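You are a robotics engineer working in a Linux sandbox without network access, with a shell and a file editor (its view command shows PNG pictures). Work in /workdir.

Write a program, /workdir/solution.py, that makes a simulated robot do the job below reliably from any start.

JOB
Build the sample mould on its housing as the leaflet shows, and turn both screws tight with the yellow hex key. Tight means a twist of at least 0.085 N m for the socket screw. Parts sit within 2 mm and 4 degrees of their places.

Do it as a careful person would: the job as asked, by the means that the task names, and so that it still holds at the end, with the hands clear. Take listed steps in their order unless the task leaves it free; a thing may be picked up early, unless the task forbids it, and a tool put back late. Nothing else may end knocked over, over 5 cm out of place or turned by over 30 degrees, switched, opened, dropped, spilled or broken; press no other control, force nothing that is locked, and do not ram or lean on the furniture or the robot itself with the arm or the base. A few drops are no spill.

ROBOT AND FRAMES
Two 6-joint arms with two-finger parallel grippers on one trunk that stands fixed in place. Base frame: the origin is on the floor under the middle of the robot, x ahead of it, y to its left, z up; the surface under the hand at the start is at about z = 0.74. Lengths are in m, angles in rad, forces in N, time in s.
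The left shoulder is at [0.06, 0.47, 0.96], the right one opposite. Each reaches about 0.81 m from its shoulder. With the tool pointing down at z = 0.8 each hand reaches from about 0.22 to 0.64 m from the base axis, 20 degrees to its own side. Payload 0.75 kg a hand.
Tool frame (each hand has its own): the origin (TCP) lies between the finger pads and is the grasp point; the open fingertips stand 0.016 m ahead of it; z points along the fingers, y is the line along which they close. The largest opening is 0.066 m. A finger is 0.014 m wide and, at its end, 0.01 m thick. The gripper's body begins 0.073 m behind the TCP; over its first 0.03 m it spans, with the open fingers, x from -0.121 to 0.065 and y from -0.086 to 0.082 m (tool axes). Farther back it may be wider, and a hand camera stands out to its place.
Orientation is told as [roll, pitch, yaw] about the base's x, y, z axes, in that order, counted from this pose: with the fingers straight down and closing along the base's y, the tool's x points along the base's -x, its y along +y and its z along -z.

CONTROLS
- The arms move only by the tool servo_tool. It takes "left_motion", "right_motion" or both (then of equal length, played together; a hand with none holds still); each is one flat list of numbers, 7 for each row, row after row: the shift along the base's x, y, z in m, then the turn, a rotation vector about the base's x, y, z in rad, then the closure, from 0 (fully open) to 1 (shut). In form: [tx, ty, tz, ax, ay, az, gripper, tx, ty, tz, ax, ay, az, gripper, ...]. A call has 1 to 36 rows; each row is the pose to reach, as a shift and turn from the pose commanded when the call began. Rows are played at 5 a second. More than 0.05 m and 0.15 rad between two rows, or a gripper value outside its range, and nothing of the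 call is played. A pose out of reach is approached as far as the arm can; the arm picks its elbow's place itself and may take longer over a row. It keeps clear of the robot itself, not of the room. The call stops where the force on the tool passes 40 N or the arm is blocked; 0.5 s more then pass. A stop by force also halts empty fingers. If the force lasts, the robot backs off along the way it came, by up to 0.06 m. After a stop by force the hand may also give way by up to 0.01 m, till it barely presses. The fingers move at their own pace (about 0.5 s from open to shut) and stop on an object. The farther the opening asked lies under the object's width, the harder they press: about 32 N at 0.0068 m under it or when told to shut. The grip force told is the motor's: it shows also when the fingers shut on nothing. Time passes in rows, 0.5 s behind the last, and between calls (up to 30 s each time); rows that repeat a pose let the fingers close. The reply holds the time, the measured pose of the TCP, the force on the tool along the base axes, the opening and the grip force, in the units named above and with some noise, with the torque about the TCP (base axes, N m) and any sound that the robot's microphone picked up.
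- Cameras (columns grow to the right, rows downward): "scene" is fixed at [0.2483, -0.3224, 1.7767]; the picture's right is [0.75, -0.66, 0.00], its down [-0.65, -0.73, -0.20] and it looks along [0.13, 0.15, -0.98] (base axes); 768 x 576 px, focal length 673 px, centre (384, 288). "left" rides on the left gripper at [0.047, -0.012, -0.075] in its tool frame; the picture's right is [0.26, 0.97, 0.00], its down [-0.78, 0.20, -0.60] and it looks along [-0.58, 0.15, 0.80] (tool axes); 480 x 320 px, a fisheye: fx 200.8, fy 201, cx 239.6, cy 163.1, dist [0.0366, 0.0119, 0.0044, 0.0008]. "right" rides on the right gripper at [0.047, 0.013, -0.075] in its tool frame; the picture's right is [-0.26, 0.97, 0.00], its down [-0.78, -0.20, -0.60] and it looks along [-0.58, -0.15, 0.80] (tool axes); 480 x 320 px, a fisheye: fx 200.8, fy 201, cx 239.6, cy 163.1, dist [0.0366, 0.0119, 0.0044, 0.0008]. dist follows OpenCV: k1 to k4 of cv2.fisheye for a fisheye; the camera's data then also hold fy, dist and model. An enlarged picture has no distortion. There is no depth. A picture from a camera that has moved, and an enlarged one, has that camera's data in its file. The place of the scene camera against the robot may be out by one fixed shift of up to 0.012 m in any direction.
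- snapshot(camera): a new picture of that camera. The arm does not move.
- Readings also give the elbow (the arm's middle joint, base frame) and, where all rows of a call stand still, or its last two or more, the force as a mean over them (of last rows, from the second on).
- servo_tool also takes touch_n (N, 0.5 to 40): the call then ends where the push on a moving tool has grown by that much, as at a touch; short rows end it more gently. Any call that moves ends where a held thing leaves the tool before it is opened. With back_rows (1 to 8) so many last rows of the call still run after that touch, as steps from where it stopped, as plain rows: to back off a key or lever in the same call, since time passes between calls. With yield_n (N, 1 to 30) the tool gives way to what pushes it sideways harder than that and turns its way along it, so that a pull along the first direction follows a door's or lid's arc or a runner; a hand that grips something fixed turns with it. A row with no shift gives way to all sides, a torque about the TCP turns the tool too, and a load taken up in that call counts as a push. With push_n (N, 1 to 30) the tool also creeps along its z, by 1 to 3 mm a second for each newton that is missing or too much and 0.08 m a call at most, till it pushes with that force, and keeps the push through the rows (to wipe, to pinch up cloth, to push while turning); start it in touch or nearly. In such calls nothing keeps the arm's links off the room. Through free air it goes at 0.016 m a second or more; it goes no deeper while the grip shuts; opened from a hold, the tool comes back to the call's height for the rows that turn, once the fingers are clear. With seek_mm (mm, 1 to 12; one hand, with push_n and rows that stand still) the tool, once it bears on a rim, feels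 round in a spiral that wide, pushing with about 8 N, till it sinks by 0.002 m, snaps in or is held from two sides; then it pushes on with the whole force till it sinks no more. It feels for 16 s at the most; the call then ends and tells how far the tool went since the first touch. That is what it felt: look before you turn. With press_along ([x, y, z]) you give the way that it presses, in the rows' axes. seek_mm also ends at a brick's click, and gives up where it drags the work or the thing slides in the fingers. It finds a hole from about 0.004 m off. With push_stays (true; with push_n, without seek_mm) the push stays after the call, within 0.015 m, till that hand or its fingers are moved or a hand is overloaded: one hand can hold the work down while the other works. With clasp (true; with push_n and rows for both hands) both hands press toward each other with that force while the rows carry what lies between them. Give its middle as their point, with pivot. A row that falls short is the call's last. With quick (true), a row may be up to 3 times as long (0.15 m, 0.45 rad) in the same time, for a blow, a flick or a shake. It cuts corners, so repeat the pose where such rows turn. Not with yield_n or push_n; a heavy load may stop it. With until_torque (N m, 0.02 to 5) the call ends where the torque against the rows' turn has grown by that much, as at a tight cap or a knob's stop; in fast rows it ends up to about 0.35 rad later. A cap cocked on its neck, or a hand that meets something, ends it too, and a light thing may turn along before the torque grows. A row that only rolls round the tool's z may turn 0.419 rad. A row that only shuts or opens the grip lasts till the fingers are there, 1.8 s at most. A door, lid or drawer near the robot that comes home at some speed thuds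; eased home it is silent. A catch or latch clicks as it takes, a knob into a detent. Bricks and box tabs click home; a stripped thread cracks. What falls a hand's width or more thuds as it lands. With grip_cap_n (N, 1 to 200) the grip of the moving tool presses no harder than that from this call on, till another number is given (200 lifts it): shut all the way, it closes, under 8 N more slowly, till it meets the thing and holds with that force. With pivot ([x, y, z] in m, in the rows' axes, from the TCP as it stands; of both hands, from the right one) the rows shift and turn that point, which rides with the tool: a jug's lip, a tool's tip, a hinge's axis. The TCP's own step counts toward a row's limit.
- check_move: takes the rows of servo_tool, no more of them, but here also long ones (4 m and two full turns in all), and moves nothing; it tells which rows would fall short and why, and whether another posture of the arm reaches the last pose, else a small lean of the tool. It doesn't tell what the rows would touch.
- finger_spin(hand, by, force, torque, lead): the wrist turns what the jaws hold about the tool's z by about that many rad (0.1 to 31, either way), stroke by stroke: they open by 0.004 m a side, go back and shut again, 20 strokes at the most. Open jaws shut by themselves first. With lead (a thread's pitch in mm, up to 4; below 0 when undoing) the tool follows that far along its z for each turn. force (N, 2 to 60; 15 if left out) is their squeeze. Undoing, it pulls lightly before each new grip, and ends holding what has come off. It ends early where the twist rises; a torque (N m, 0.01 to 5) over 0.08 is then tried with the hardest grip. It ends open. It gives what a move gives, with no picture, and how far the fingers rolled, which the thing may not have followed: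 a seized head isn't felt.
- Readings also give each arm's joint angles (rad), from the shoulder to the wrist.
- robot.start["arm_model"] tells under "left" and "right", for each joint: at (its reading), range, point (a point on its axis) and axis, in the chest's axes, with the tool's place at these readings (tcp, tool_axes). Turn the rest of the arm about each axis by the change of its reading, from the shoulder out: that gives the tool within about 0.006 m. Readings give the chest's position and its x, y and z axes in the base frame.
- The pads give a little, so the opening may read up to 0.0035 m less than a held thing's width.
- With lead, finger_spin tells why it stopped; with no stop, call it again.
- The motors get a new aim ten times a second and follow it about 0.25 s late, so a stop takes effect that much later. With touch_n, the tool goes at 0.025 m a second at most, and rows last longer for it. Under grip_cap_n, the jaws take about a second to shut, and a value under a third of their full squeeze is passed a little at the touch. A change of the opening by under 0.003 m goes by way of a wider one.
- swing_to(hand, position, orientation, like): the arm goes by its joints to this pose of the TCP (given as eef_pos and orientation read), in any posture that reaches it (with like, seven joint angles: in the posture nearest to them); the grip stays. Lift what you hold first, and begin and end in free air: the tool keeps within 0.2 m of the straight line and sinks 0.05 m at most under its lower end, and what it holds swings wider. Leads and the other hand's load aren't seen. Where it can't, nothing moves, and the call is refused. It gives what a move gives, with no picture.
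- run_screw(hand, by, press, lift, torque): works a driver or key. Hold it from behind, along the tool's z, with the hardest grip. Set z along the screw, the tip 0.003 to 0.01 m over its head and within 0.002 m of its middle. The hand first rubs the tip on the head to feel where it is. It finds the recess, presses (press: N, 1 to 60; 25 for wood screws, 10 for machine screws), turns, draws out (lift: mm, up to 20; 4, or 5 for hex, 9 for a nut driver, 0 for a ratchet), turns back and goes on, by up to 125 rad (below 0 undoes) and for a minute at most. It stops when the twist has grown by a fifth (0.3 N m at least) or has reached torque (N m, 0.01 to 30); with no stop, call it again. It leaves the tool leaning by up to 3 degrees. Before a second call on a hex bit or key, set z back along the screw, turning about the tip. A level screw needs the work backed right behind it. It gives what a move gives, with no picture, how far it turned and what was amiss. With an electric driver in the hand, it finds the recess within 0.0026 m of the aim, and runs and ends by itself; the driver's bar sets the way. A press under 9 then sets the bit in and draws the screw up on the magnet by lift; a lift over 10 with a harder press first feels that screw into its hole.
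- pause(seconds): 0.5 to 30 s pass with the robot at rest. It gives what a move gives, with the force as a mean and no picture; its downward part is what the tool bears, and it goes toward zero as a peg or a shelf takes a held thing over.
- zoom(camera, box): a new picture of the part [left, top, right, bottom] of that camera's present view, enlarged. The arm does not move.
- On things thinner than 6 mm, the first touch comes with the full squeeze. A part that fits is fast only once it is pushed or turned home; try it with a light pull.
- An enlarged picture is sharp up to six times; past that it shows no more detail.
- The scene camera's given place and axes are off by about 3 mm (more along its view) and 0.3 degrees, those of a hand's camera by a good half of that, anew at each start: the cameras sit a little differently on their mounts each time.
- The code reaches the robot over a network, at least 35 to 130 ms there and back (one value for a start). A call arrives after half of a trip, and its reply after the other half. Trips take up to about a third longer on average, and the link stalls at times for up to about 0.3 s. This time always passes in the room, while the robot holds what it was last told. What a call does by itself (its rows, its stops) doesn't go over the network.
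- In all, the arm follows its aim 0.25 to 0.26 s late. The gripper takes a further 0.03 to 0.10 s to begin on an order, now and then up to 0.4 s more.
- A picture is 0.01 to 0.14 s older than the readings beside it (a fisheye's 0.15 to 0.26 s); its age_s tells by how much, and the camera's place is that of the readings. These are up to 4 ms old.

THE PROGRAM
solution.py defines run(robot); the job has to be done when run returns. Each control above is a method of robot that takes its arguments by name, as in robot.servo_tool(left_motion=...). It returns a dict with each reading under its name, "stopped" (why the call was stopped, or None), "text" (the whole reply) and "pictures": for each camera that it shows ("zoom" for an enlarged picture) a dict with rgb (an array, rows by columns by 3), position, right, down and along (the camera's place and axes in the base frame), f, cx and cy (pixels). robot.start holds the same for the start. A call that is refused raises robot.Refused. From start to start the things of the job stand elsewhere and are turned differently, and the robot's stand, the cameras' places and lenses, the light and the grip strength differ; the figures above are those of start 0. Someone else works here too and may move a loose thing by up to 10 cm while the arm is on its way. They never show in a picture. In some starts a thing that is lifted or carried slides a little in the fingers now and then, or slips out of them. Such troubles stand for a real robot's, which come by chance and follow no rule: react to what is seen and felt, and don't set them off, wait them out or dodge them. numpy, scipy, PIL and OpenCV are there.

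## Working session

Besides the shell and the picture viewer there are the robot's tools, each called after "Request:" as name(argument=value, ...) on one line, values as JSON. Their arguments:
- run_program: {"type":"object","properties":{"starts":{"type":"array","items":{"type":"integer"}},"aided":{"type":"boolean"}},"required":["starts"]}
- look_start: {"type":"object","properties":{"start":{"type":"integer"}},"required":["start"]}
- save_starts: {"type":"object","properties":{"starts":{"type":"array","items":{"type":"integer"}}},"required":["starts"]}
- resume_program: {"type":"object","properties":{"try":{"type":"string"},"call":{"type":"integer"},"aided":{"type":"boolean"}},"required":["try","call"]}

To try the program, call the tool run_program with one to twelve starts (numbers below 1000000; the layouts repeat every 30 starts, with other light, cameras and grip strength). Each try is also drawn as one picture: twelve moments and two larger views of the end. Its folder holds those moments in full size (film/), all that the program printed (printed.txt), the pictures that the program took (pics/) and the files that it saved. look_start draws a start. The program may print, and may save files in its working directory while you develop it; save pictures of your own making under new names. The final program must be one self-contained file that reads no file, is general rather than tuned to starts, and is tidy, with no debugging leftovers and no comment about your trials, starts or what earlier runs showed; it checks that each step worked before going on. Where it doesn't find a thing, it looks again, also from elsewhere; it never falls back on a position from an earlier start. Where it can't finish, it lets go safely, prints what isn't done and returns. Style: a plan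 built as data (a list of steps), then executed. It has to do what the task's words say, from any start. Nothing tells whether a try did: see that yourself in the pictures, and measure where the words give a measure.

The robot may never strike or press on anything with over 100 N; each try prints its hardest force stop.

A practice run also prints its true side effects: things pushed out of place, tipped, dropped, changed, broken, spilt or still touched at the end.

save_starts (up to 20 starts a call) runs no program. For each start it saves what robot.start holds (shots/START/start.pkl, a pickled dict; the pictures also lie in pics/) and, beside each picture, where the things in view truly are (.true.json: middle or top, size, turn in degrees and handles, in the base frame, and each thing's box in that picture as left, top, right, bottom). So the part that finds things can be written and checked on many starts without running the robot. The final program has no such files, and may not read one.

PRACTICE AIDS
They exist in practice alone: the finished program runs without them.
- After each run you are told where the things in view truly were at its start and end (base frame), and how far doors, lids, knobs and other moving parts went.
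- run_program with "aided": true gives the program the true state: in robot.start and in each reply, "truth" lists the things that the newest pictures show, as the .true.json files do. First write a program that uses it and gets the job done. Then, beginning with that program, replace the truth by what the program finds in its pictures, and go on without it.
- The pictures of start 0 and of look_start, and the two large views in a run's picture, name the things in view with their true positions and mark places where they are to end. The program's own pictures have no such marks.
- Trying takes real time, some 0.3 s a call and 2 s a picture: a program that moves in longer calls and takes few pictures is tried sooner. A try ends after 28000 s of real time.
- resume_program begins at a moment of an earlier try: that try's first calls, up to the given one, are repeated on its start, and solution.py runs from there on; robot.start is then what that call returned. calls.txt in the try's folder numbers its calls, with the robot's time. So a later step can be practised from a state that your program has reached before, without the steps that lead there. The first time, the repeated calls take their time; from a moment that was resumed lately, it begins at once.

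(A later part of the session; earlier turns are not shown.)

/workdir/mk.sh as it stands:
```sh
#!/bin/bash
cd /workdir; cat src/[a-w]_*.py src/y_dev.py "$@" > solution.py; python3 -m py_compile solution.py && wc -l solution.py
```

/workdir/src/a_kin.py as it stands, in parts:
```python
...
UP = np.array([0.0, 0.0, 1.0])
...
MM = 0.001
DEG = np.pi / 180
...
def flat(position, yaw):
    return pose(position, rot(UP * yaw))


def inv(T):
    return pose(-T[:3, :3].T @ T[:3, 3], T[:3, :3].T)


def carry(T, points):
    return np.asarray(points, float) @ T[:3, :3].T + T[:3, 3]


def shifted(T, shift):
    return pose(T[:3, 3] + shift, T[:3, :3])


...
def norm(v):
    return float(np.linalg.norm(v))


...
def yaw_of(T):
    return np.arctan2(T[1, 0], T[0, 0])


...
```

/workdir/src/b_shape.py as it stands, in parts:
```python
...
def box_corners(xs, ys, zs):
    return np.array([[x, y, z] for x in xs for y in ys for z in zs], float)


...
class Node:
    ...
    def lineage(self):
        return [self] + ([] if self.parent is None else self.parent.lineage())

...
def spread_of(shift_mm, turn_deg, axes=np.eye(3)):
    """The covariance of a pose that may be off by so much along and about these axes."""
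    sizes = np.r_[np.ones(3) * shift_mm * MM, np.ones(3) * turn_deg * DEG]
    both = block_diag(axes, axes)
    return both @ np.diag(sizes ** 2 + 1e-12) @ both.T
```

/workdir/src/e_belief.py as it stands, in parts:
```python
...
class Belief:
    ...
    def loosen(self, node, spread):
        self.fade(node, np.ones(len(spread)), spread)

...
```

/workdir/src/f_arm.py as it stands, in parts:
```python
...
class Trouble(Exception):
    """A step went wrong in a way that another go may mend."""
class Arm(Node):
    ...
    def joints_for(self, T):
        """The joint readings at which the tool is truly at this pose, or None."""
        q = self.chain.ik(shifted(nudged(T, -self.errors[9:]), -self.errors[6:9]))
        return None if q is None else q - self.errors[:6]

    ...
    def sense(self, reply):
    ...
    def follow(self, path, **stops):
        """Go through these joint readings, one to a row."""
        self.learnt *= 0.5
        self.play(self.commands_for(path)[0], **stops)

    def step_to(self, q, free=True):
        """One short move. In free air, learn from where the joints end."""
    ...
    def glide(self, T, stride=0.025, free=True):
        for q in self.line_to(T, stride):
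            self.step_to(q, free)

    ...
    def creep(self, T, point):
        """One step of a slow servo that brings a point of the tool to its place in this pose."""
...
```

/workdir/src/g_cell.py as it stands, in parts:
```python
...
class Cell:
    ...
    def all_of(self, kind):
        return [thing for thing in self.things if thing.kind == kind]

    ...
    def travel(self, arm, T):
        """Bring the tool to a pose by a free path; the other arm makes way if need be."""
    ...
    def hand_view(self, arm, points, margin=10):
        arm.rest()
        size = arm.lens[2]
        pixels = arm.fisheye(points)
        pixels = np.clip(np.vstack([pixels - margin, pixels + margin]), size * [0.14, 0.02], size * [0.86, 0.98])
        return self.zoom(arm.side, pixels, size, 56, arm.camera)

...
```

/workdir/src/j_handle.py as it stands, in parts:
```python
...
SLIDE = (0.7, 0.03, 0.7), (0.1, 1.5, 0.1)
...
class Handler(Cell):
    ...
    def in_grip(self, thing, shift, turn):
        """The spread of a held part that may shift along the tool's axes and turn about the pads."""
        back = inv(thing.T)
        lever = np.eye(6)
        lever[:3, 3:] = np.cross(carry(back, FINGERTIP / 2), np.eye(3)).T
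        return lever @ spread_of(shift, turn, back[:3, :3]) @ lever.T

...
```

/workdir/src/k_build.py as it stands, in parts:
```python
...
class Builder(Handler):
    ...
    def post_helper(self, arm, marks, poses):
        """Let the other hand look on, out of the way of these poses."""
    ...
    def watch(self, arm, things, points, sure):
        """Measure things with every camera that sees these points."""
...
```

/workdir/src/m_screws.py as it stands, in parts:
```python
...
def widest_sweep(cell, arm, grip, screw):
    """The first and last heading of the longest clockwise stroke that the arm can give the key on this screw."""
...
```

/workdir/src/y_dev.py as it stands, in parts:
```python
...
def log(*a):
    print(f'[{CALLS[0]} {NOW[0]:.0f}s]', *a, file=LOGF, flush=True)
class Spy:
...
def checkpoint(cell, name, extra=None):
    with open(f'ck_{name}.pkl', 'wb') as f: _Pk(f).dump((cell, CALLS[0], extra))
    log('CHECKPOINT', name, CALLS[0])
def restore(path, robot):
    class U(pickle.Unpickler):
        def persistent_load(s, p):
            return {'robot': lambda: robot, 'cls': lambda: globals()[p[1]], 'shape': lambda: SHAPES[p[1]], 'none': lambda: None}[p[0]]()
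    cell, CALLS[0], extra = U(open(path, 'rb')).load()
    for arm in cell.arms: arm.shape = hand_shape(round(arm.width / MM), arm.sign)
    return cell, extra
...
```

```bash
cd /workdir; cat src/j_handle.py src/k_build.py src/m_screws.py src/y_dev.py
```

```text
# ---------------------------------------------------------------- taking and putting

ON_TABLE = spread_of((1.5, 1.5, 0.05), (0.1, 0.1, 2))
IN_HAND = (1.0, 0.15, 1.0), (0.4, 2, 0.4)
SLIDE = (0.7, 0.03, 0.7), (0.1, 1.5, 0.1)
SEATED = spread_of((0.4, 0.4, 0.15), (0.3, 0.3, 0.6))


class Handler(Cell):
    """Takes parts and puts them down."""

    def lift_for(self, thing):
        return min(np.ptp(thing.corners[:, 2]), 0.04) + 0.016

    def source(self, thing):
        return Station(self.arms, thing.kind, thing.world, self.obstacles([thing], 0), self.lift_for(thing))

    def relays(self, thing):
        """Free places on the table for a part, upright or lying as it does now."""
        obstacles, stations = self.obstacles([thing], 0), []
        attitudes = [pose(UP * TABLE)] + [shifted(thing.world, -thing.middle * [1, 1, 0])] * int(tilt_of(thing.world) > 0.2)
        turns = range(0, 180 if PINCHES[thing.kind][0].half else 1, 30), range(0, 360, 30)
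        for x, y in product(np.arange(0.27, 0.55, 0.045), np.arange(-0.45, 0.36, 0.05)):
            for attitude, yaws in zip(attitudes, turns):
                for yaw in yaws:
                    T = flat((x, y, 0), yaw * DEG) @ attitude
                    room = obstacles.room([(thing.shape, T)], 0.04)
                    if room > 0.015 and carry(T, thing.shape.corners)[:, 0].min() > 0.23:
                        stations.append(Station(self.arms, thing.kind, T, obstacles, self.lift_for(thing),
                                                extra=((0.04 - room) / 0.02) ** 2))
        return stations

    def chain_to(self, thing, goals):
        source = self.source(thing)
        return cheapest_chain(source, [], goals, 17.0) or cheapest_chain(source, self.relays(thing), goals)

    def inspect(self, arm, thing):
        """Measure a part from the hand, with what lies round it."""
        around = thing.middle + box_corners((-1, 1), (-1, 1), (0,)) * 0.035
        view = self.hand_view(arm, np.vstack([thing.corners, around]))
        if not self.study([view], self.sights(), [thing]):
            raise Trouble(f'the {thing.kind} is not where it was')

    def attach(self, arm, thing, grip):
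        """The pads have centred the part and turned it square to themselves."""
        planned = inv(grip)
        step = gap(planned, inv(arm.T) @ thing.world)
        middle = carry(inv(arm.T), thing.middle) * [1, 0, 1] + carry(planned, thing.shape.middle) * [0, 1, 0]
        T = nudged(planned, step * [0, 0, 0, 0, 1, 0])
        thing.T, thing.parent = shifted(T, middle - carry(T, thing.shape.middle)), arm
        arm.held, arm.gripped = thing, arm.width
        self.belief.enter(thing, self.in_grip(thing, *IN_HAND))

    def in_grip(self, thing, shift, turn):
        """The spread of a held part that may shift along the tool's axes and turn about the pads."""
        back = inv(thing.T)
        lever = np.eye(6)
        lever[:3, 3:] = np.cross(carry(back, FINGERTIP / 2), np.eye(3)).T
        return lever @ spread_of(shift, turn, back[:3, :3]) @ lever.T

    def detach(self, arm, parent, T, spread):
        thing, arm.held = arm.held, None
        thing.T, thing.parent = T, parent
        self.belief.enter(thing, spread)

    def pick(self, thing, hop):
        arm, station = hop.arm, hop.take.station
        grip = inv(station.T) @ hop.take.tool
        arm.opening = hop.take.opening
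        arm.play([arm.command] * 2)
        self.travel(arm, shifted(thing.world @ grip, UP * station.lift))
        self.belief.loosen(thing, ON_TABLE)
        self.inspect(arm, thing)
        arm.glide(shifted(thing.world @ grip, UP * min(station.lift - 0.01, 0.03)), 0.02)
        arm.glide(shifted(thing.world @ grip, UP * 0.006), 0.012)
        self.inspect(arm, thing)
        arm.glide(shifted(thing.world @ grip, UP * MM))
        arm.settle(thing.world @ grip, FINGERTIP, 1.0, 0.8)
        arm.grip(max(hop.width - 0.009, 0))
        if not -4.2 * MM < arm.width - hop.width < 2 * MM:
            arm.grip(hop.take.opening)
            arm.glide(shifted(arm.T, UP * station.lift))
            raise Trouble(f'the {arm.side} hand missed the {thing.kind}')
        self.attach(arm, thing, grip)
        arm.glide(shifted(arm.T, UP * min(station.lift, 0.04)), 0.015)
        self.inspect(arm, thing)

    def release(self, arm, hop, parent, T, spread):
        self.detach(arm, parent, T, spread)
        arm.grip(hop.give.opening, 0.004)
        arm.glide(shifted(arm.T, UP * hop.give.station.lift), 0.02)

    def put(self, thing, hop):
        """Set the held part down on the table."""
        arm = hop.arm
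        goal = hop.give.T @ inv(hop.take.T) @ hop.take.station.T
        self.travel(arm, shifted(goal, UP * 0.025) @ inv(thing.T))
        for height in (0.006, -0.0007):
            self.belief.loosen(thing, self.in_grip(thing, *SLIDE))
            self.inspect(arm, thing)
            arm.glide(shifted(goal, UP * height) @ inv(thing.T), 0.01, free=height > 0)
        self.release(arm, hop, None, shifted(goal, (thing.middle - carry(goal, thing.shape.middle)) * [1, 1, 0]), ON_TABLE)
        self.inspect(arm, thing)


# ---------------------------------------------------------------- building

# A part's place in the housing's axes, and the heights of its foot at which it meets something on its way; in mm.
Seat = namedtuple('Seat', 'kind x z gates within')


class Builder(Handler):
    """Sets parts into the mould."""

    def seat_station(self, seat, thing):
        T = self.housing.world @ pose(np.array([seat.x, 0, seat.z]) * MM)
        return Station(self.arms, seat.kind, T, self.obstacles([thing], 0), (seat.gates[0] - seat.z + 14) * MM, (7, 4))

    def fetch(self, seat):
        """Take up a part for this seat, by way of the table if need be; return it and its last hop."""
        for _ in range(4):
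            chains = [(thing, self.chain_to(thing, [self.seat_station(seat, thing)]))
                      for thing in self.all_of(seat.kind) if thing.parent is None]
            chains = [(thing, chain) for thing, chain in chains if chain]
            if not chains:
                raise Trouble(f'no grip leads the {seat.kind} to its place')
            thing, chain = min(chains, key=lambda option: len(option[1]))
            self.pick(thing, chain[0])
            if len(chain) == 1:
                return thing, chain[0]
            self.put(thing, chain[0])
        raise Trouble(f'the {seat.kind} does not come within reach')

    def base_of(self, seat):
        return self.all_of('key stand')[0] if seat.kind == 'key' else self.housing

    def post_helper(self, arm, marks, poses):
        """Let the other hand look on, out of the way of these poses."""
        postures = [arm.q] + [q for q in map(arm.joints_for, poses) if q is not None]
        T = self.vantage(arm.other, marks, [body for q in postures for body in arm.bodies(q, loaded=False)])
        if T is not None and T is not arm.other.T:
            rows = self.free_route(arm.other, arm.other.joints_for(T))
            if rows is not None:
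                self.go(arm.other, rows)

    def watch(self, arm, things, points, sure):
        """Measure things with every camera that sees these points."""
        arm.other.rest()
        views = [self.hand_view(arm, points)]
        if in_sight(self.scene.world[:3, 3], points, [], self.screens()).mean() > 0.3:
            views.append(self.scene_view(points))
        if np.abs(arm.other.fisheye(points).mean(0) / arm.other.lens[2] - 0.5).max() < 0.35:
            views.append(self.hand_view(arm.other, points))
        if not self.study(views, things, sure):
            raise Trouble(f'the {sure[0].kind} is not seen where it should be')

    def watch_seat(self, arm, thing, seat):
        base = self.base_of(seat)
        around = box_corners((seat.x - 35, seat.x + 35), (-27, 27), (seat.gates[0] - 15, seat.gates[0] + 5))
        points = np.vstack([thing.corners, carry(base.world, around * MM)])
        self.watch(arm, [t for t in self.things if t is thing or base in t.lineage()], points, [thing])

    def mount(self, seat):
        thing, hop = self.fetch(seat)
        place = pose(np.array([seat.x, 0, seat.z]) * MM)
        goal = place @ inv(hop.give.station.T) @ hop.give.T @ inv(hop.take.T) @ hop.take.station.T
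        Insertion(self, hop.arm, seat, goal).run()
        self.release(hop.arm, hop, self.housing, goal, SEATED)
        self.watch_seat(hop.arm, thing, seat)


class Insertion:
    """Lowers a held thing to its goal, which is told in the axes of the housing or of the key's stand."""

    def __init__(self, cell, arm, seat, goal):
        self.cell, self.arm, self.thing, self.seat, self.goal = cell, arm, arm.held, seat, goal
        self.foot = carry(inv(goal), np.array([seat.x, 0, seat.z]) * MM)
        self.base, self.aside = cell.base_of(seat), np.zeros(2)

    def aim(self, height):
        T = shifted(self.goal, np.r_[self.aside, height - self.seat.z] * MM)
        return self.base.world @ T @ inv(self.thing.T)

    @property
    def height(self):
        return carry(inv(self.base.world) @ self.thing.world, self.foot)[2] / MM

    def measure(self, slid):
        if slid:
            self.cell.belief.loosen(self.thing, self.cell.in_grip(self.thing, *SLIDE))
        self.cell.watch_seat(self.arm, self.thing, self.seat)

    def lower(self):
        """Go down, slowly and only when well aimed at each gate, till the part stops; is it home?"""
        arm, seat, point, stalls = self.arm, self.seat, carry(self.thing.T, self.foot), 0
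        for count in range(50):
            height = self.height
            gates = [gate for gate in seat.gates if gate < height + 2]
            ahead = height - max(gates + [seat.z])
            astray = norm(arm.miss(self.aim(height), point)[:2]) / MM - seat.within - 0.02 * count
            log('  lower', round(height, 1), mmdeg(arm.miss(self.aim(height), point)), arm.wrench[:3], stalls)
            if height < seat.z - 0.3 or stalls > (3 if height < seat.z + 1.5 else 5):
                break
            step = min(2.5, ahead + 1 - 1.5 * astray) if gates and ahead > 0.5 and not stalls else 2.5 + 1.5 * stalls
            if ahead > 7 and not stalls:
                arm.step_to(arm.joints_for(self.aim(height - min(ahead - 4, 9))), free=False)
            else:
                arm.creep(self.aim(height - step), point)
            stalls = stalls + 1 if step > 2 and height - self.height < 0.3 else 0
        return self.height < seat.z + 2.8

    def run(self):
        arm, seat = self.arm, self.seat
        self.cell.travel(arm, self.aim(seat.gates[0] + 14))
        corners = SHAPES[seat.kind].corners
        half = np.abs(corners[corners[:, 2] < 0.03, :2]).max(0) / MM + 2
        marks = box_corners(seat.x + half[0] * np.array([-1, 0, 1]), (-half[1], half[1]), (seat.gates[0] + 2,))
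        self.cell.post_helper(arm, carry(self.base.world, marks * MM), [self.aim(seat.z)])
        self.measure(slid=True)
        arm.glide(self.aim(seat.gates[0] + 3.5), 0.006)
        for attempt in range(12):
            self.measure(slid=attempt > 0)
            if self.lower():
                return
            log(' STUCK', self.height)
            self.aside = 0.45 * np.sqrt(attempt) * heading(2.4 * attempt)[:2]
            arm.glide(self.aim(self.height + 3.5), free=False)
        raise Trouble(f'the {self.thing.kind} does not go in')


SEATS = [Seat('ejector plate', 0, 16, (104,), 0.8), Seat('pin', -13, 20.5, (26,), 0.2), Seat('pin', 13, 20.5, (26,), 0.2),
         Seat('retainer plate', 0, 26, (104, 91), 0.8), Seat('spring', -38, 36, (104,), 0.8), Seat('spring', 38, 36, (104,), 0.8),
         Seat('core plate', 0, 66, (104, 91), 0.8), Seat('insert', 0, 78, (91, 86), 0.3), Seat('cavity plate', 0, 86, (104, 94), 0.8),
         Seat('bush', 0, 94.5, (106,), 0.2), Seat('screw', -18, 106, (113.7,), 0.3), Seat('screw', 18, 106, (113.7,), 0.3)]


# ---------------------------------------------------------------- turning the screws

HEADINGS = np.arange(72) * 5 * DEG
KEY_SEAT = Seat('key', 0, 4, (45,), 0.3)


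def widest_sweep(cell, arm, grip, screw):
    """The first and last heading of the longest clockwise stroke that the arm can give the key on this screw."""
    head = carry(screw.T, UP * 0.02)
    tools = np.array([[cell.housing.world @ flat(head + UP * lift, -angle) @ grip for angle in HEADINGS]
                      for lift in (-0.008, 0.008)])
    obstacles, q = cell.obstacles(), arm.chain.postures(tools[0])
    hand, best = hand_shape(16, arm.sign), (0, 0, 0)
    costs = strain(arm, tools).max(0)
    for k in np.flatnonzero(costs < 9):
        if obstacles.room([(hand, tools[0, k])], 0.015) < 0.015:
            costs[k] = np.inf
    for limit in (4.5, 9):
        linked = (np.maximum(costs, np.roll(costs, -1)) < limit) & (np.abs(np.roll(q, -1, 0) - q).max(1) < 0.45)
        for first in range(len(linked)):
            count = np.argmin(np.roll(linked, -first))
            best = max(best, (count, -HEADINGS[first], -HEADINGS[first] - count * HEADINGS[1]))
        if best[0] >= 16:
            break
    return best[1:]


import pickle, time, os, sys, traceback
LOGF = open('log.txt', 'w')
CALLS = [0]
NOW = [0.0]
def mmdeg(g): return np.round(np.r_[g[:3] / MM, g[3:] / DEG], 2)
np.set_printoptions(precision=4, suppress=True, linewidth=200)
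def log(*a):
    print(f'[{CALLS[0]} {NOW[0]:.0f}s]', *a, file=LOGF, flush=True)
class Spy:
    def __init__(s, robot):
        s.r = robot; s.start = robot.start; s.Refused = robot.Refused; s.truth = robot.start.get('truth')
    def __getattr__(s, n):
        f = getattr(s.r, n)
        def g(**k):
            r = f(**k); CALLS[0] += 1; NOW[0] = r.get('time') or NOW[0]; s.last = r
            if r.get('truth'): s.truth = r['truth']
            if r.get('stopped'): log('STOPPED', n, r['stopped'])
            for line in r.get('text', '').split('\n'):
                if any(w in line for w in ('sound', 'heard', 'short', 'reach')): log('NOTE', line[:200])
            return r
        return g
def overlay(view, things, blockers=()):
    im = np.ascontiguousarray(view.rgb.astype(np.uint8))
    for t in things:
        tr = Trace(view, t, list(dict.fromkeys(list(things) + list(blockers))), [], 5)
        for p in tr.pixels: cv2.circle(im, tuple(np.round(p * 16).astype(int).tolist()), 10, (255, 0, 255), -1, cv2.LINE_AA, 4)
    return im
os.makedirs('ov', exist_ok=True)
_zoom = Cell.zoom
def zoom(s, camera, *a):
    v = _zoom(s, camera, *a); v.tag = f'{CALLS[0]:04d}_{camera[0]}'; v.shown = []
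    return v
Cell.zoom = zoom
_run = Fit.run
def frun(s, *a, **k):
    t0 = time.process_time(); _run(s, *a, **k)
    if all(hasattr(v, 'tag') for v in s.views) and not QUIET[0]:
        off = s.offset().reshape(-1, 6)
        log('fit', [v.tag for v in s.views], f'Q={s.quality():.2f} cpu={time.process_time() - t0:.1f}',
            ' '.join(f"{getattr(t, 'kind', '?')[:7]}:{s.quality([t]):.2f}/{s.seen.get(t, 0)}" for t in s.things if s.seen.get(t, 0)),
            '|', ' '.join(f"{getattr(n, 'kind', getattr(n, 'side', 'cam'))[:7]}{np.round(mmdeg(o), 1).tolist()}" for n, o in zip(s.free, off) if np.abs(mmdeg(o)).max() > 0.5))
        for v in s.views:
            v.shown = list(dict.fromkeys(v.shown + s.things))
            cv2.imwrite(f'ov/{v.tag}.jpg', overlay(v, v.shown, s.blockers)[..., ::-1], [1, 88])
    return s
QUIET = [False]
Fit.run = frun
NAMES = {'ejector plate': 'ejector plate', 'retainer plate': 'retainer plate', 'core plate': 'core plate', 'core insert': 'insert',
         'cavity plate': 'cavity plate', 'sprue bush': 'bush', 'ejector pin': 'pin', 'return spring': 'spring', 'socket screw': 'screw'}
def from_truth(cell, tr=None):
    tr = tr or cell.robot.start['truth']
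    pin = max((t['centre'] for t in tr if t['name'] == 'ejector pin'), key=lambda c: c[1]); o = np.array([pin[0], pin[1], TABLE])
    for kind, d in (('housing', (.17, -.205)), ('pin rack', (0, -.055)), ('screw rack', (-.015, -.475)), ('key stand', (.09, -.585))):
        cell.add(kind, flat(o + [*d, 0], -90 * DEG), spread_of((1, 1, .05), (.02, .02, .3)) if kind != 'screw rack' else spread_of((8, 8, .05), (.02, .02, .3))).fixed = True
    cell.add('key', flat(o + [.09, -.585, .004], -90 * DEG), spread_of((1, 1, .1), (1, 1, 2)))
    cell.add('leaflet', flat(o + [.46, -.205, 0], -90 * DEG), spread_of(1, 1)).fixed = True
    for t in tr:
        if t['name'] in NAMES:
            cell.add(NAMES[t['name']], flat([*t['centre'][:2], t['foot_top_z'][0]], t['yaw'] * DEG), spread_of((1, 1, .05), (.1, .1, 1)))
    cell.housing = cell.all_of('housing')[0]
class _Pk(pickle.Pickler):
    def persistent_id(s, o):
        if isinstance(o, Spy): return ('robot', 0)
        if isinstance(o, type) and globals().get(o.__name__) is o: return ('cls', o.__name__)
        if isinstance(o, Shape):
            for k, v in SHAPES.items():
                if v is o: return ('shape', k)
            return ('none', 0)
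def checkpoint(cell, name, extra=None):
    with open(f'ck_{name}.pkl', 'wb') as f: _Pk(f).dump((cell, CALLS[0], extra))
    log('CHECKPOINT', name, CALLS[0])
def restore(path, robot):
    class U(pickle.Unpickler):
        def persistent_load(s, p):
            return {'robot': lambda: robot, 'cls': lambda: globals()[p[1]], 'shape': lambda: SHAPES[p[1]], 'none': lambda: None}[p[0]]()
    cell, CALLS[0], extra = U(open(path, 'rb')).load()
    for arm in cell.arms: arm.shape = hand_shape(round(arm.width / MM), arm.sign)
    return cell, extra
def describe(chain):
    if not chain: return 'none'
    def one(s): return f"{np.round(s.T[:2, 3], 2).tolist()} dir{np.round(s.tool[:3, 2], 2).tolist()} op{s.opening / MM:.0f}"
    return ' ; '.join(f"{h.arm.side} G{np.round((inv(h.take.T) @ h.take.tool)[:3, 3] / MM).tolist()} {one(h.take)} -> {one(h.give)}" for h in chain)
_chain_to = Handler.chain_to
def chain_to(s, thing, goals):
    t0 = time.process_time(); c = _chain_to(s, thing, goals); log('chain', thing.kind, f'cpu={time.process_time() - t0:.1f}', describe(c)); return c
Handler.chain_to = chain_to
_grip = Arm.grip
def grip(s, *a):
    T = s.T; w = _grip(s, *a); log('grip', s.side, round(a[0] / MM, 1), '->', round(w / MM, 1), mmdeg(gap(T, s.T))); return w
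Arm.grip = grip

def refind(cell, kind):
    for arm in cell.arms: cell.park(arm)
    cell.robot.snapshot(camera='scene')
    for t in cell.robot.truth:
        if NAMES.get(t['name']) == kind and all(norm(x.middle[:2] - t['centre'][:2]) > .004 for x in cell.all_of(kind)):
            x = max((x for x in cell.all_of(kind) if x.parent is None), key=lambda x: min(norm(x.middle[:2] - u['centre'][:2]) for u in cell.robot.truth if NAMES.get(u['name']) == kind))
            x.T = flat([*t['centre'][:2], t['foot_top_z'][0]], t['yaw'] * DEG); cell.belief.enter(x, ON_TABLE); log('refound', kind, t['centre'])
REC = []
_call = Arm.call
def call(s, control, **k):
    q0, t0 = s.q, NOW[0]; r = _call(s, control, **k)
    REC.append(dict(n=CALLS[0], side=s.side, control=control, q0=q0, q=s.q, dt=NOW[0] - t0, wrench=s.wrench, held=getattr(s.held, 'kind', None), stopped=r['stopped'], cmd=s.command))
    return r
Arm.call = call
_check = Arm.check
def check(s, r):
    REC[-1]['cmd'] = s.command; _check(s, r)
Arm.check = check
def dump(): pickle.dump(REC, open('rec.pkl', 'wb'))
```

```bash
cd /workdir; for f in e11.py e13.py k0.py k1.py e14.py e15.py; do echo "#### $f"; cat $f; done
```

```text
#### e11.py
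def run(robot):
    cell=Builder(Spy(robot)); from_truth(cell); L,R=cell.arms
    try:
        cell.park(R); cell.calibrate(L); cell.park(L); cell.calibrate(R)
        for arm in cell.arms: log(arm.side,arm.errors[:6]/DEG,arm.errors[6:9]/MM,mmdeg(arm.errors[9:]))
        checkpoint(cell,'0')
        for k,seat in enumerate(SEATS):
            log('#####',seat.kind)
            try: cell.mount(seat)
            except Trouble as e:
                if 'not where' not in str(e) or L.held or R.held: raise
                log('TROUBLE',e); refind(cell,seat.kind); cell.mount(seat)
            checkpoint(cell,str(k+1))
    except Trouble as e:
        log('TROUBLE',e); print('TROUBLE',e)
#### e13.py
SHORT=[Seat('cavity plate',0,66,(104,),.8),Seat('bush',0,74.5,(86,),.2),Seat('screw',-18,86,(93.7,),.3),Seat('screw',18,86,(93.7,),.3)]
def run(robot):
    cell=Builder(Spy(robot))
    try:
        L,R=cell.arms
        from_truth(cell)
        cell.park(R); cell.park(L); cell.robot.snapshot(camera='scene'); cell.things.clear(); from_truth(cell,cell.robot.truth)
        cell.calibrate(L); cell.park(L); cell.calibrate(R)
        for arm in cell.arms: log(arm.side,arm.errors[:6]/DEG,arm.errors[6:9]/MM,mmdeg(arm.errors[9:]))
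        checkpoint(cell,'0')
        for k,seat in enumerate(SHORT):
            log('#####',seat.kind)
            try: cell.mount(seat)
            except Trouble as e:
                if 'not where' not in str(e) or L.held or R.held: raise
                log('TROUBLE',e); refind(cell,seat.kind); cell.mount(seat)
            checkpoint(cell,str(k+1))
    except Trouble as e:
        log('TROUBLE',e); print('TROUBLE',e)
    dump()
#### k0.py
def tr(cell,name='socket screw'):
    return [(t['centre'],t['yaw'],t['foot_top_z']) for t in cell.robot.truth if t['name']==name]
def take_key(cell,arm,tilt,yaw_hint):
    key=cell.all_of('key')[0]
    tip=np.array([0,0,86])*MM
    opts=[key.world@flat((0,0,0),y)@tool_pose(np.array([0,0,96])*MM,0,tilt)@pose((0,0,-.003)) for y in (0,np.pi)]
    tool=min(opts,key=lambda T: abs(wrap(yaw_of(T)-np.pi-yaw_hint)))
    st=Station(cell.arms,'key',key.world,cell.obstacles([key],0),.056)
    hop=Hop(arm,.016,Stop(st,key.world,tool,.032),None)
    arm.opening=.032; arm.play([arm.command]*2)
    grip=inv(key.world)@tool
    cell.travel(arm,shifted(tool,UP*.035)); cell.belief.loosen(key,spread_of((2,2,.1),(1.5,1.5,3))); cell.inspect(arm,key)
    arm.glide(shifted(key.world@grip,UP*.006),.012); cell.inspect(arm,key)
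    arm.glide(shifted(key.world@grip,UP*.001)); arm.settle(key.world@grip,FINGERTIP,.7,.8); arm.grip(0); cell.attach(arm,key,grip)
    arm.glide(shifted(arm.T,UP*.055),.012); cell.inspect(arm,key)
    log('key in hand',mmdeg(gap(inv(grip),key.T)))
    return key
class Keying:
    def __init__(s,cell,arm,screw):
        s.cell,s.arm,s.screw,s.key=cell,arm,screw,arm.held; s.aside=np.zeros(2)
        s.top=carry(screw.T,[0,0,.02])/MM
    def aim(s,angle,height):
        return s.cell.housing.world@flat(np.r_[s.top[:2]+s.aside,height]*MM,angle)@inv(s.key.T)
    @property
    def local(s): return inv(s.cell.housing.world)@s.key.world
    @property
    def height(s): return s.local[2,3]/MM
    @property
    def point(s): return s.key.T[:3,3]
    def state(s,*a):
        L=s.local; log(*a,'tip',np.round(L[:3,3]/MM-s.top,2),'yaw',round(yaw_of(L)/DEG,1),'lean',np.round(L[:2,2]/DEG,1),'lag',np.round((s.arm.q-s.arm.command)*1e3,1),'w',s.arm.wrench,'width',s.arm.width)
    def look(s):
        c=s.cell; a=s.arm
        pts=carry(c.housing.world,(s.top+box_corners((-30,30),(-25,25),(-25,35)))*MM)
        a.rest(); a.other.rest()
        views=[c.hand_view(a,pts),c.scene_view(pts),c.hand_view(a.other,pts)]
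        c.study(views,[t for t in c.things if t is s.key or c.housing in t.lineage()])
        s.top=carry(s.screw.T,[0,0,.02])/MM
        log('   truth',tr(c),tr(c,'t-handle hex key'))
    def peek(s):
        c=s.cell; pts=carry(c.housing.world,(s.top+box_corners((-15,15),(-15,15),(-15,25)))*MM)
        v=c.hand_view(s.arm.other,pts); cv2.imwrite(f'ov/{v.tag}_p.jpg',v.rgb[...,::-1].astype(np.uint8)); log('   truth',tr(c))
    def sink(s,angle,n=8):
        stalls=0
        for k in range(n):
            h=s.height; s.arm.creep(s.aim(angle,h-2-1.5*stalls),s.point); s.state('  sink')
            stalls=stalls+1 if h-s.height<.3 else 0
            if stalls>2: break
    def turn(s,a0,a1,press):
        n=int(abs(a1-a0)/.13)+2
        h=s.height
        path=[s.arm.joints_for(s.aim(a,h)) for a in np.linspace(a0,a1,n)[1:]]
        cmds=s.arm.commands_for(path)[0]
        for c,q in zip(cmds,path):
            if press: c[1]=max(c[1],q[1]-s.arm.band(q)[0][1])+press*1e-3 if s.coax else c[1]+press*1e-3
        s.arm.play(cmds)
#### k1.py
class K2(Keying):
    def arc(s,a0,a1,h,step=.11):
        n=int(abs(a1-a0)/step)+2
        return [s.arm.joints_for(s.aim(a,h)) for a in np.linspace(a0,a1,n)[1:]]
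    def rewind(s,a1,a0,top):
        arm=s.arm
        for k in range(4):
            if s.height>top+3: break
            arm.step_to(arm.joints_for(s.aim(a1,top+5+k)),free=False)
        s.state('lifted')
        arm.follow(s.arc(a1,a0,top+5.5,.13)); s.state('back')
    def sink2(s,a,top):
        arm=s.arm; stalls=0; hs=[]
        for k in range(14):
            h=s.height; astray=norm(arm.miss(s.aim(a,h),s.point)[:2])/MM-.25-.04*k
            step=min(2.5,h-top+1-1.5*astray) if h>top+.5 and not stalls else 2.5+1.5*stalls
            arm.creep(s.aim(a,h-step),s.point); hs.append((round(s.height-top,1),round(astray+.25+.04*k,1)))
            stalls=stalls+1 if step>2 and h-s.height<.3 else 0
            if stalls>(2 if s.height>top+.8 else 1) or s.height<top-2.5: break
        log('  ',' '.join(f'{a}({b})' for a,b in hs)); s.state('sunk')
#### e14.py
def run(robot):
    cell,_=restore('/workdir/runs/020_start3/ck_4.pkl',Spy(robot)); L,R=cell.arms
    try:
        key=take_key(cell,R,0,-1.5)
        screw=[t for t in cell.all_of('screw') if t.T[0,3]>0][0]
        K=Keying(cell,R,screw)
        for a in np.arange(0,360,45)*DEG:
            q=R.joints_for(K.aim(a,K.top[2]+5)); log(a/DEG,q)
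        a0=min(np.arange(0,360,5)*DEG,key=lambda a: abs(R.joints_for(K.aim(a,K.top[2]+5))[5]*R.chain.sign+2.0))
        cell.travel(R,K.aim(a0-1.5,K.top[2]+15))
        cell.post_helper(R,Seat('screw',18,86,(K.top[2],),.3),K.aim(a0,K.top[2]))
        cell.belief.loosen(key,cell.in_grip(key,*SLIDE)); K.look(); K.state('A')
        R.follow([R.joints_for(K.aim(a,K.top[2]+12)) for a in np.linspace(a0-1.5,a0,14)]); K.look(); K.state('B')
        R.glide(K.aim(a0,K.top[2]+3),.006); R.settle(K.aim(a0,K.top[2]+2.5),K.point,.4,1); K.look(); K.state('C')
        checkpoint(cell,'k',(a0,))
    except Trouble as e:
        log('TROUBLE',e); print('TROUBLE',e)
#### e15.py
def run(robot):
    cell,(a0,)=restore('/workdir/runs/021_start3/ck_k.pkl',Spy(robot)); L,R=cell.arms
    try:
        for a in cell.arms: a.sense(robot.start)
        screw=[t for t in cell.all_of('screw') if t.T[0,3]>0][0]
        cell.things=[t for t in cell.things if t.kind!='screw' or t is screw]
        cell.belief.loosen(cell.all_of('bush')[0],spread_of((1,1,.1),(.1,.1,2))); cell.belief.loosen(screw,spread_of((.5,.5,1),1))
        K=K2(cell,R,screw)
        K.look(); K.state('start'); a=a0; a0+=40*DEG; top=K.top[2]; turned=0
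        for stroke in range(9):
            K.rewind(a,a0,top-turned/6.283)
            K.sink2(a0,top-turned/6.283)
            a=a0
            for d in ((320,) if stroke<6 else (20,)*16):
                if stroke==5: d=150
                R.follow(K.arc(a,a-d*DEG,K.height-3)); a-=d*DEG; turned=min(turned+d*DEG,5.7*6.283); K.state('turned')
                if stroke<6 or R.q[5]-R.command[5]<-.02: K.peek()
                if R.q[5]-R.command[5]<-.04: break
            if stroke==5: checkpoint(cell,'t',(a,a0,top,turned))
            if R.q[5]-R.command[5]<-.04: break
        K.peek()
    except Trouble as e:
        log('TROUBLE',e); print('TROUBLE',e)
```

```bash
cd /workdir; cat >> src/m_screws.py <<'EOF'


class Driving:
    """Turns one screw down with the held key, stroke by stroke. Places are in mm, in the housing's axes."""

    def __init__(self, cell, arm, screw):
        self.cell, self.arm, self.key, self.screw = cell, arm, arm.held, screw
        self.first, self.last = widest_sweep(cell, arm, inv(self.key.T), screw)
        self.angle = self.first

    @property
    def head(self):
        return carry(self.screw.T, UP * 0.02) / MM

    @property
    def tip(self):
        """Where the key's tip is, from the middle of the head's top."""
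        return (inv(self.cell.housing.world) @ self.key.world)[:3, 3] / MM - self.head

    @property
    def turn_left(self):
        return (self.screw.T[2, 3] - self.cell.all_of('bush')[0].T[2, 3] - SEATED_FOOT) / PITCH * 2 * np.pi

    def aim(self, height, angle=None):
        place = flat((self.head + UP * height) * MM, self.angle if angle is None else angle)
        return self.cell.housing.world @ place @ inv(self.key.T)

    def postures(self, heights, angles):
        path = [self.arm.joints_for(self.aim(height, angle)) for height, angle in np.broadcast(heights, angles)]
        if any(q is None for q in path):
            raise Trouble('the key is out of reach')
        return path

    def arc(self, angle, height, stride):
        angles = np.linspace(self.angle, angle, int(abs(angle - self.angle) / stride) + 2)[1:]
        self.angle = angle
        return self.postures(height, angles)

    def measure(self):
        cell = self.cell
        cell.belief.loosen(self.key, cell.in_grip(self.key, *SLIDE))
        cell.belief.loosen(self.screw, spread_of((0.15, 0.15, 0.4), (0.3, 0.3, 0)))
        points = carry(cell.housing.world, (self.head + box_corners((-30, 30), (-25, 25), (-25, 35))) * MM)
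        cell.watch(self.arm, [t for t in cell.things if t is self.key or cell.housing in t.lineage()], points, [self.key])

    def sink(self):
        """Set the tip on the middle of the head, or into it; did it get there?"""
        arm, point, stalls = self.arm, self.key.T[:3, 3], 0
        for count in range(16):
            height = self.tip[2]
            astray = norm(self.tip[:2]) - 0.3 - 0.04 * count
            step = min(2.5, height + 1 - 1.5 * astray) if height > 0.5 and not stalls else 2.5 + 1.5 * stalls
            if height > 6:
                arm.step_to(self.postures(3, self.angle)[0], free=False)
            else:
                arm.creep(self.aim(height - step), point)
            stalls = stalls + 1 if step > 2 and height - self.tip[2] < 0.3 else 0
            if stalls > (2 if self.tip[2] > 0.8 else 0) or self.tip[2] < -2.5:
                break
        return norm(self.tip[:2]) < 2 and self.tip[2] < 2.5

    def turn(self, by, stride):
        arm = self.arm
        arm.press = PRESS
        try:
            arm.follow(self.arc(self.angle - by, max(self.tip[2] - 1, -4), stride))
        finally:
            arm.press = 0.0
        self.screw.T = shifted(self.screw.T, -UP * PITCH * min(by, max(self.turn_left, 0)) / (2 * np.pi))

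    def lift(self):
        for height in (7, 8, 10, 12):
            if self.tip[2] > 4:
                return
            self.arm.follow(self.postures([(self.tip[2] + height) / 2, height, height], self.angle))
        raise Trouble('the key does not come out of the screw')

    def rewind(self):
        self.lift()
        self.arm.follow(self.arc(self.first, 7, 0.13))

    def approach(self):
        cell, arm = self.cell, self.arm
        cell.travel(arm, self.aim(15))
        marks = carry(cell.housing.world, (self.head + box_corners((-6, 6), (-6, 6), (1,))) * MM)
        cell.post_helper(arm, marks, [self.aim(0, angle) for angle in np.linspace(self.first, self.last, 8)])
        self.measure()
        arm.glide(self.aim(6), 0.006)
EOF
sed -i 's/^KEY_SEAT = .*/&\nPITCH = 1 * MM\nSEATED_FOOT = 5.2 * MM\nPRESS = 5.0/' src/m_screws.py
cat > k2.py <<'EOF'
def tr(cell,name='socket screw'):
    return [(t['centre'],t['yaw'],t['foot_top_z']) for t in cell.robot.truth or [] if t['name']==name]
def state(s,*a):
    L=inv(s.cell.housing.world)@s.key.world
    log(*a,'tip',np.round(s.tip,2),'yaw',round(yaw_of(L)/DEG,1),'lean',np.round(L[:2,2]/DEG,1),'lag',np.round((s.arm.q-s.arm.command)*1e3,1),'w',s.arm.wrench,'width',s.arm.width,'left',round(s.turn_left/DEG))
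Driving.state=state
def peek(s):
    c=s.cell; pts=carry(c.housing.world,(s.head+box_corners((-15,15),(-15,15),(-15,25)))*MM)
    v=c.hand_view(s.arm.other,pts); cv2.imwrite(f'ov/{v.tag}_p.jpg',v.rgb[...,::-1].astype(np.uint8)); log('   truth',tr(c))
Driving.peek=peek
EOF
cat > e16.py <<'EOF'
def run(robot):
    cell,(a0,)=restore('/workdir/runs/021_start3/ck_k.pkl',Spy(robot)); L,R=cell.arms
    try:
        for a in cell.arms: a.press=0.; a.sense(robot.start)
        screw=[t for t in cell.all_of('screw') if t.T[0,3]>0][0]
        cell.things=[t for t in cell.things if t.kind!='screw' or t is screw]
        cell.belief.loosen(cell.all_of('bush')[0],spread_of((1,1,.1),(.1,.1,2))); cell.belief.loosen(screw,spread_of((.5,.5,1),1))
        D=Driving(cell,R,screw); log('sweep',D.first/DEG,D.last/DEG,a0/DEG)
        D.angle=D.first-(D.first-a0)%(2*np.pi); D.measure(); D.state('start'); D.rewind()
        for stroke in range(14):
            D.measure(); D.state('measured'); log('   truth',tr(cell))
            ok=D.sink(); D.state('sunk',ok)
            by=min(D.first-D.last,D.turn_left-100*DEG)
            if by<40*DEG: break
            if ok: D.turn(by,.11); D.state('turned',round(by/DEG))
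            D.rewind(); D.state('rewound')
        checkpoint(cell,'t',D)
        for k in range(70):
            D.turn(4*DEG,.02); D.state('step')
            if abs(R.q[5]-R.command[5])>.016: D.peek()
            if abs(R.q[5]-R.command[5])>.08: break
        D.peek()
    except Trouble as e:
        log('TROUBLE',e); print('TROUBLE',e)
EOF
./mk.sh k2.py e16.py; cat lg.py
```

```text
1856 solution.py
import sys,re
# compact log view: lg.py run [from_call [to_call]] [-l] 
a=[x for x in sys.argv[1:] if not x.startswith('-')]; full='-l' in sys.argv; nofit='-n' in sys.argv
lo=int(a[1]) if len(a)>1 else 0; hi=int(a[2]) if len(a)>2 else 1e9
buf=[]
def flush():
    if buf: print('   lower',' '.join(buf)); buf.clear()
for l in open(f'/workdir/runs/{a[0]}/log.txt'):
    m=re.match(r'\[(\d+) ',l)
    if m and not lo<=int(m.group(1))<=hi: continue
    if ' lower ' in l and not full:
        v=[float(x) for x in re.findall(r'-?\d+\.?\d*',l.split('lower')[1])]
        buf.append(f'{v[0]:.1f}({(v[1]**2+v[2]**2)**.5:.1f})'); continue
    if ' fit ' in l:
        if nofit: continue
        if not full:
            l=re.sub(r"\['(\d+)_.*?\]",r'',l); h,_,t=l.partition('|'); l=h[:75]+'|'+t
    flush(); print(re.sub(r' +',' ',l.rstrip())[:230])
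flush()
```

Request:
resume_program(try="021_start3", call=322, aided=true)

```text
start 3: the program ran to its end; ended at 683 s after 216 calls; force stops 0; side effects: md key is still touched; picture: runs/025_start3/film.png
truly, at the start (base frame, m): ejector plate middle [0.391, 0.129, 0.745], turned 139.0 degrees; retainer plate middle [0.605, 0.188, 0.745], turned -52.0 degrees; core plate middle [0.564, 0.032, 0.75], turned 70.0 degrees; core insert middle [0.329, -0.195, 0.748], turned 43.0 degrees; cavity plate middle [0.477, -0.447, 0.75], turned -103.0 degrees; sprue bush middle [0.268, -0.494, 0.753], turned -156.0 degrees; ejector pin middle [0.33, 0.005, 0.78], turned -90.0 degrees; return spring middle [0.43, 0.231, 0.754], turned 92.0 degrees; ejector pin middle [0.33, -0.032, 0.78], turned -90.0 degrees; return spring middle [0.372, -0.271, 0.754], turned 146.0 degrees; socket screw middle [0.28, -0.163, 0.75], turned 79.0 degrees; socket screw middle [0.392, -0.306, 0.75], turned -14.0 degrees; t-handle hex key middle [0.42, -0.58, 0.796], turned -90.0 degrees
truly, at the end (base frame, m): ejector plate middle [0.391, 0.129, 0.745], turned 139.0 degrees; retainer plate middle [0.605, 0.188, 0.745], turned -52.0 degrees; core plate middle [0.564, 0.032, 0.75], turned 70.0 degrees; core insert middle [0.329, -0.195, 0.748], turned 43.0 degrees; cavity plate middle [0.5, -0.2, 0.816], turned -91.0 degrees; sprue bush middle [0.5, -0.2, 0.828], turned 89.0 degrees; ejector pin middle [0.33, 0.005, 0.78], turned -90.0 degrees; ejector pin middle [0.33, -0.032, 0.78], turned -90.0 degrees; return spring middle [0.372, -0.271, 0.754], turned 146.0 degrees; socket screw middle [0.503, -0.176, 0.844], turned -2.0 degrees; socket screw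 middle [0.5, -0.218, 0.83], turned -115.0 degrees; t-handle hex key middle [0.5, -0.218, 0.888], turned -63.0 degrees; leaflet middle [0.807, -0.214, 0.873], turned -97.0 degrees
```

```bash
cd /workdir; python3 lg.py 025_start3 -n | sed -e 's/\[\([0-9]*\) \([0-9]*\)s\]/\1/' | cut -c1-210 | awk 'NR<=45'
```

```text
322 sweep -75.0 -410.0 230.0
325 start tip [1.09 0.19 1.53] yaw -129.9 lean [-0.4 -0. ] lag [-0.9 26.2 4.6 -1.7 -0.8 -2.1] w [ 0.3 -1.2 -1.4 0.16 -0.09 0.01] width 0.0146 left 2033
331 measured tip [ 0.99 -0.36 5.88] yaw -75.1 lean [0. 0.1] lag [-1.3 25.1 6.5 -0.2 -1.4 -3.7] w [-2.1 -0.8 -2.3 0.15 -0.09 -0.01] width 0.0146 left 2052
331 truth [([0.503, -0.176, 0.844], -1.0, [0.834, 0.854]), ([0.5, -0.218, 0.835], 157.0, [0.825, 0.845])]
337 sunk True tip [0.32 0.34 0.03] yaw -75.1 lean [-0.4 0.3] lag [-3.6 -0.1 4. -0.4 4. 0.1] w [ 0. 0.3 7.4 -0.29 0.3 0.01] width 0.0146 left 2052
339 turned 335 tip [ 0.77 -1.01 -3.21] yaw -49.7 lean [-0.2 0.5] lag [ 2.5 8.2 -0.2 4.2 4.6 -7.5] w [-4.4 -1.8 1.9 0.02 0.33 0.03] width 0.0146 left 1717
342 rewound tip [-1.91 -0.37 6.53] yaw -74.9 lean [0. 0.1] lag [-0.4 8.1 11.1 -1.9 -2.1 3.7] w [-11.8 -6.7 -2.3 -0.01 0.01 -0.03] width 0.0146 left 1717
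346 measured tip [-2. -1.05 5.59] yaw -74.5 lean [ 0.3 -0.1] lag [ 0. 25.2 5.8 0.2 3. -1. ] w [-10.9 -6.5 -5. 0.1 -0.28 0. ] width 0.0146 left 1788
346 truth [([0.503, -0.176, 0.844], -1.0, [0.834, 0.854]), ([0.5, -0.218, 0.835], -136.0, [0.825, 0.845])]
353 sunk True tip [ 0.09 0.04 -1.81] yaw -75.0 lean [-0.3 0.3] lag [-1.9 -0. 11.4 -0.4 1.8 -0.1] w [-15.9 -8.5 0.3 0.12 0.04 -0.03] width 0.0146 left 1788
355 turned 335 tip [ 0.21 -0.17 -2.16] yaw -50.1 lean [-0.2 0.5] lag [ 1. 0.9 3.7 -0.2 1.7 -5.2] w [-13.4 -7.2 1.4 0.16 -0.18 0.05] width 0.0146 left 1453
358 rewound tip [0.35 0.23 6.8 ] yaw -75.3 lean [-0.2 -0. ] lag [-2.1 5.3 15. 0.3 -3.3 9.6] w [-14. -8.3 -2.3 0.12 -0.07 -0.05] width 0.0146 left 1453
362 measured tip [ 0.46 -0.68 6.83] yaw -75.0 lean [0. 0.1] lag [ 0.4 26.4 3.8 -0.2 6.2 -5.4] w [-11.3 -6.3 -5.7 0.08 -0.26 0.02] width 0.0146 left 1465
362 truth [([0.503, -0.176, 0.844], -1.0, [0.834, 0.854]), ([0.5, -0.218, 0.834], -93.0, [0.824, 0.844])]
368 sunk True tip [-0.46 0.48 -1.25] yaw -75.0 lean [-0.2 0.1] lag [-2.1 5.4 15.2 0.7 -1.9 -0.2] w [-11.7 -7.7 -2.9 0.01 -0.02 0.03] width 0.0146 left 1465
370 turned 335 tip [-1.11 -0.82 -1.25] yaw -50.0 lean [-0.1 0.3] lag [ 2.9 -4. 11.4 1.5 -6.5 -3.8] w [-1.8 -0.3 6.3 -0.02 0.21 0.01] width 0.0146 left 1130
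373 rewound tip [-0.55 -0.52 6.55] yaw -75.0 lean [-0.1 0.3] lag [-2.3 9.2 9.3 -2.5 2.4 3.9] w [-16.4 -10.1 -4.1 0.07 -0.29 -0.01] width 0.0146 left 1130
377 measured tip [-1.09 0.79 7.01] yaw -75.0 lean [ 0.6 -0.3] lag [-0.2 25.6 5.5 -0.4 0. -2.2] w [-3.5 -2. -2.5 0.08 -0.04 0.01] width 0.0146 left 1148
377 truth [([0.503, -0.176, 0.844], -1.0, [0.834, 0.854]), ([0.5, -0.218, 0.833], -39.0, [0.823, 0.843])]
387 sunk True tip [ 0.11 0.37 -2.13] yaw -75.1 lean [-0.4 0.4] lag [-0.2 -1.9 8.3 -2.3 2.7 2. ] w [-17.3 -9.3 0.7 -0.06 -0.13 -0.01] width 0.0146 left 1148
389 turned 335 tip [ 0.13 -0.43 -4.61] yaw -49.8 lean [-0.4 0.4] lag [ 0.9 2.1 8.4 1.3 -3.5 -10.4] w [-13.8 -8.4 -2.7 0.29 -0.44 0.02] width 0.0146 left 813
392 rewound tip [-0.02 0.13 7.1 ] yaw -74.9 lean [-0.1 -0.1] lag [-1.9 3.8 16.6 1.1 -4.8 3.9] w [-3.8 -3.1 1.2 -0.07 0.24 0. ] width 0.0146 left 813
396 measured tip [0.26 0.34 5.96] yaw -74.8 lean [-0.4 0.4] lag [ 0.4 25.2 6.5 -3.1 1.2 -4.2] w [-2.1 -1.8 -2.9 0.06 0.06 0.01] width 0.0146 left 724
396 truth [([0.502, -0.176, 0.844], -1.0, [0.834, 0.854]), ([0.5, -0.218, 0.832], -16.0, [0.822, 0.842])]
404 sunk True tip [-0.26 -0.03 -2.72] yaw -75.0 lean [0.1 0.3] lag [-1.9 4.3 13.8 -0.5 1.3 0. ] w [-17.2 -10.4 -2.1 0.05 -0.02 0. ] width 0.0146 left 724
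406 turned 335 tip [ 0.38 -0.59 -5.69] yaw -50.0 lean [-0.2 0.3] lag [ 2.7 7.4 1.7 -2.3 0.4 -3.1] w [-0.6 0.2 4.2 -0.15 0.24 0.07] width 0.0146 left 389
409 rewound tip [-0.54 0.04 7.48] yaw -75.1 lean [-0. 0.1] lag [-2.5 6.8 10.2 -3.1 0.6 6.7] w [-13.2 -7.3 -3.2 -0.02 -0.17 0. ] width 0.0146 left 389
413 measured tip [-0.72 0.71 7.58] yaw -75.1 lean [-0. 0.4] lag [-0.2 26. 4.8 0.2 3.3 -2.1] w [-5.6 -3.6 -4.1 0.11 -0.02 0.04] width 0.0146 left 434
413 truth [([0.502, -0.176, 0.844], -1.0, [0.834, 0.854]), ([0.5, -0.218, 0.831], 44.0, [0.821, 0.841])]
430 sunk True tip [0.06 0.84 1.17] yaw -75.0 lean [-0.4 -0.3] lag [-6. -3.7 -3.8 -2.5 0.8 0.1] w [-7.5 -7.1 4.8 0.08 -0.4 0.04] width 0.0146 left 434
432 turned 334 tip [0.3 0.17 0.95] yaw -49.0 lean [-0. -0.2] lag [ 0.9 32.9 -13.4 -0.6 5.2 -9.5] w [19.3 11. 7.7 -0.1 0. 0.02] width 0.0146 left 100
435 rewound tip [-0.51 0.13 6.25] yaw -75.1 lean [-0. 0.] lag [-2.1 6.4 15. -4. -4.8 6. ] w [-16.9 -9.8 -3.6 0.09 -0.29 -0.02] width 0.0146 left 100
439 measured tip [-0.37 0.23 5.33] yaw -75.4 lean [-0.4 1.2] lag [-0.7 26. 4.1 -1.2 2.2 -2.5] w [ 2. 1.1 -0.3 -0.06 0.24 0.02] width 0.0146 left 116
439 truth [([0.502, -0.176, 0.844], -1.0, [0.834, 0.854]), ([0.5, -0.218, 0.83], 83.0, [0.82, 0.84])]
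443 sunk True tip [0.16 0.97 0.17] yaw -75.0 lean [-0.7 1.1] lag [-0.8 3.5 6.5 -4.9 1.6 3.7] w [-9.8 -6.5 0.7 0.09 -0.05 -0.03] width 0.0146 left 116
443 CHECKPOINT t 443
444 step tip [ 0.08 -0.04 -0.73] yaw -78.9 lean [ 0.2 -0.4] lag [-2.6 22.7 3.5 2.9 -8.1 -4.7] w [ 9.8 5.5 4.7 0.11 -0.03 0.01] width 0.0146 left 112
445 step tip [ 0.25 -0.35 -0.6 ] yaw -82.9 lean [0.1 0. ] lag [ 1.7 -6.9 12. 5.8 -4.2 -6.7] w [-16.6 -7.6 0.6 0.13 -0.16 0.03] width 0.0146 left 108
446 step tip [ 0.31 -0.39 -0.65] yaw -86.8 lean [-0.1 -0.1] lag [-1.5 -5.4 10.2 1. -1.3 -4.8] w [-15.3 -9.7 1.5 0.18 -0.15 0. ] width 0.0146 left 104
447 step tip [ 0.09 -0.07 -0.67] yaw -91.1 lean [ 0. -0.] lag [ 2.6 -5.1 8.7 4.2 6.9 -3.2] w [-6.9 -3.1 9.1 -0.22 0.7 0.06] width 0.0146 left 100
448 step tip [ 0.1 0.24 -0.94] yaw -94.8 lean [-0.1 -0.2] lag [-1.4 -5.8 -9.3 0.4 4. -5.3] w [ 6.5 2.7 17.1 -0.32 0.36 0.02] width 0.0146 left 96
449 step tip [-0. 0.1 -0.65] yaw -98.7 lean [0.1 0.1] lag [ 1.4 -4.3 7.1 6.3 -1.2 -11.2] w [-8.6 -3.1 4.9 0. 0. 0.04] width 0.0146 left 92
450 step tip [ 0.46 -0.15 -0.9 ] yaw -102.9 lean [-0.2 -0.3] lag [ -0.3 -9.8 -2.8 -1.9 -10.3 -2.6] w [-7. -4.5 6.2 0.36 -0.57 0.03] width 0.0146 left 88
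451 step tip [ 0.72 -0.34 -0.78] yaw -106.7 lean [-0.2 0.1] lag [ 3. -2.7 5. 2.2 3. -8.5] w [-14.6 -6.9 2.9 0.11 -0.21 0. ] width 0.0146 left 84
452 step tip [ 0.63 -0.27 -0.71] yaw -111.1 lean [ 0.2 -0.3] lag [ 2.3 22. 1.6 3.4 -13.4 -3.6] w [ 9.1 5.5 2.6 0.4 -0.42 0. ] width 0.0146 left 80
```

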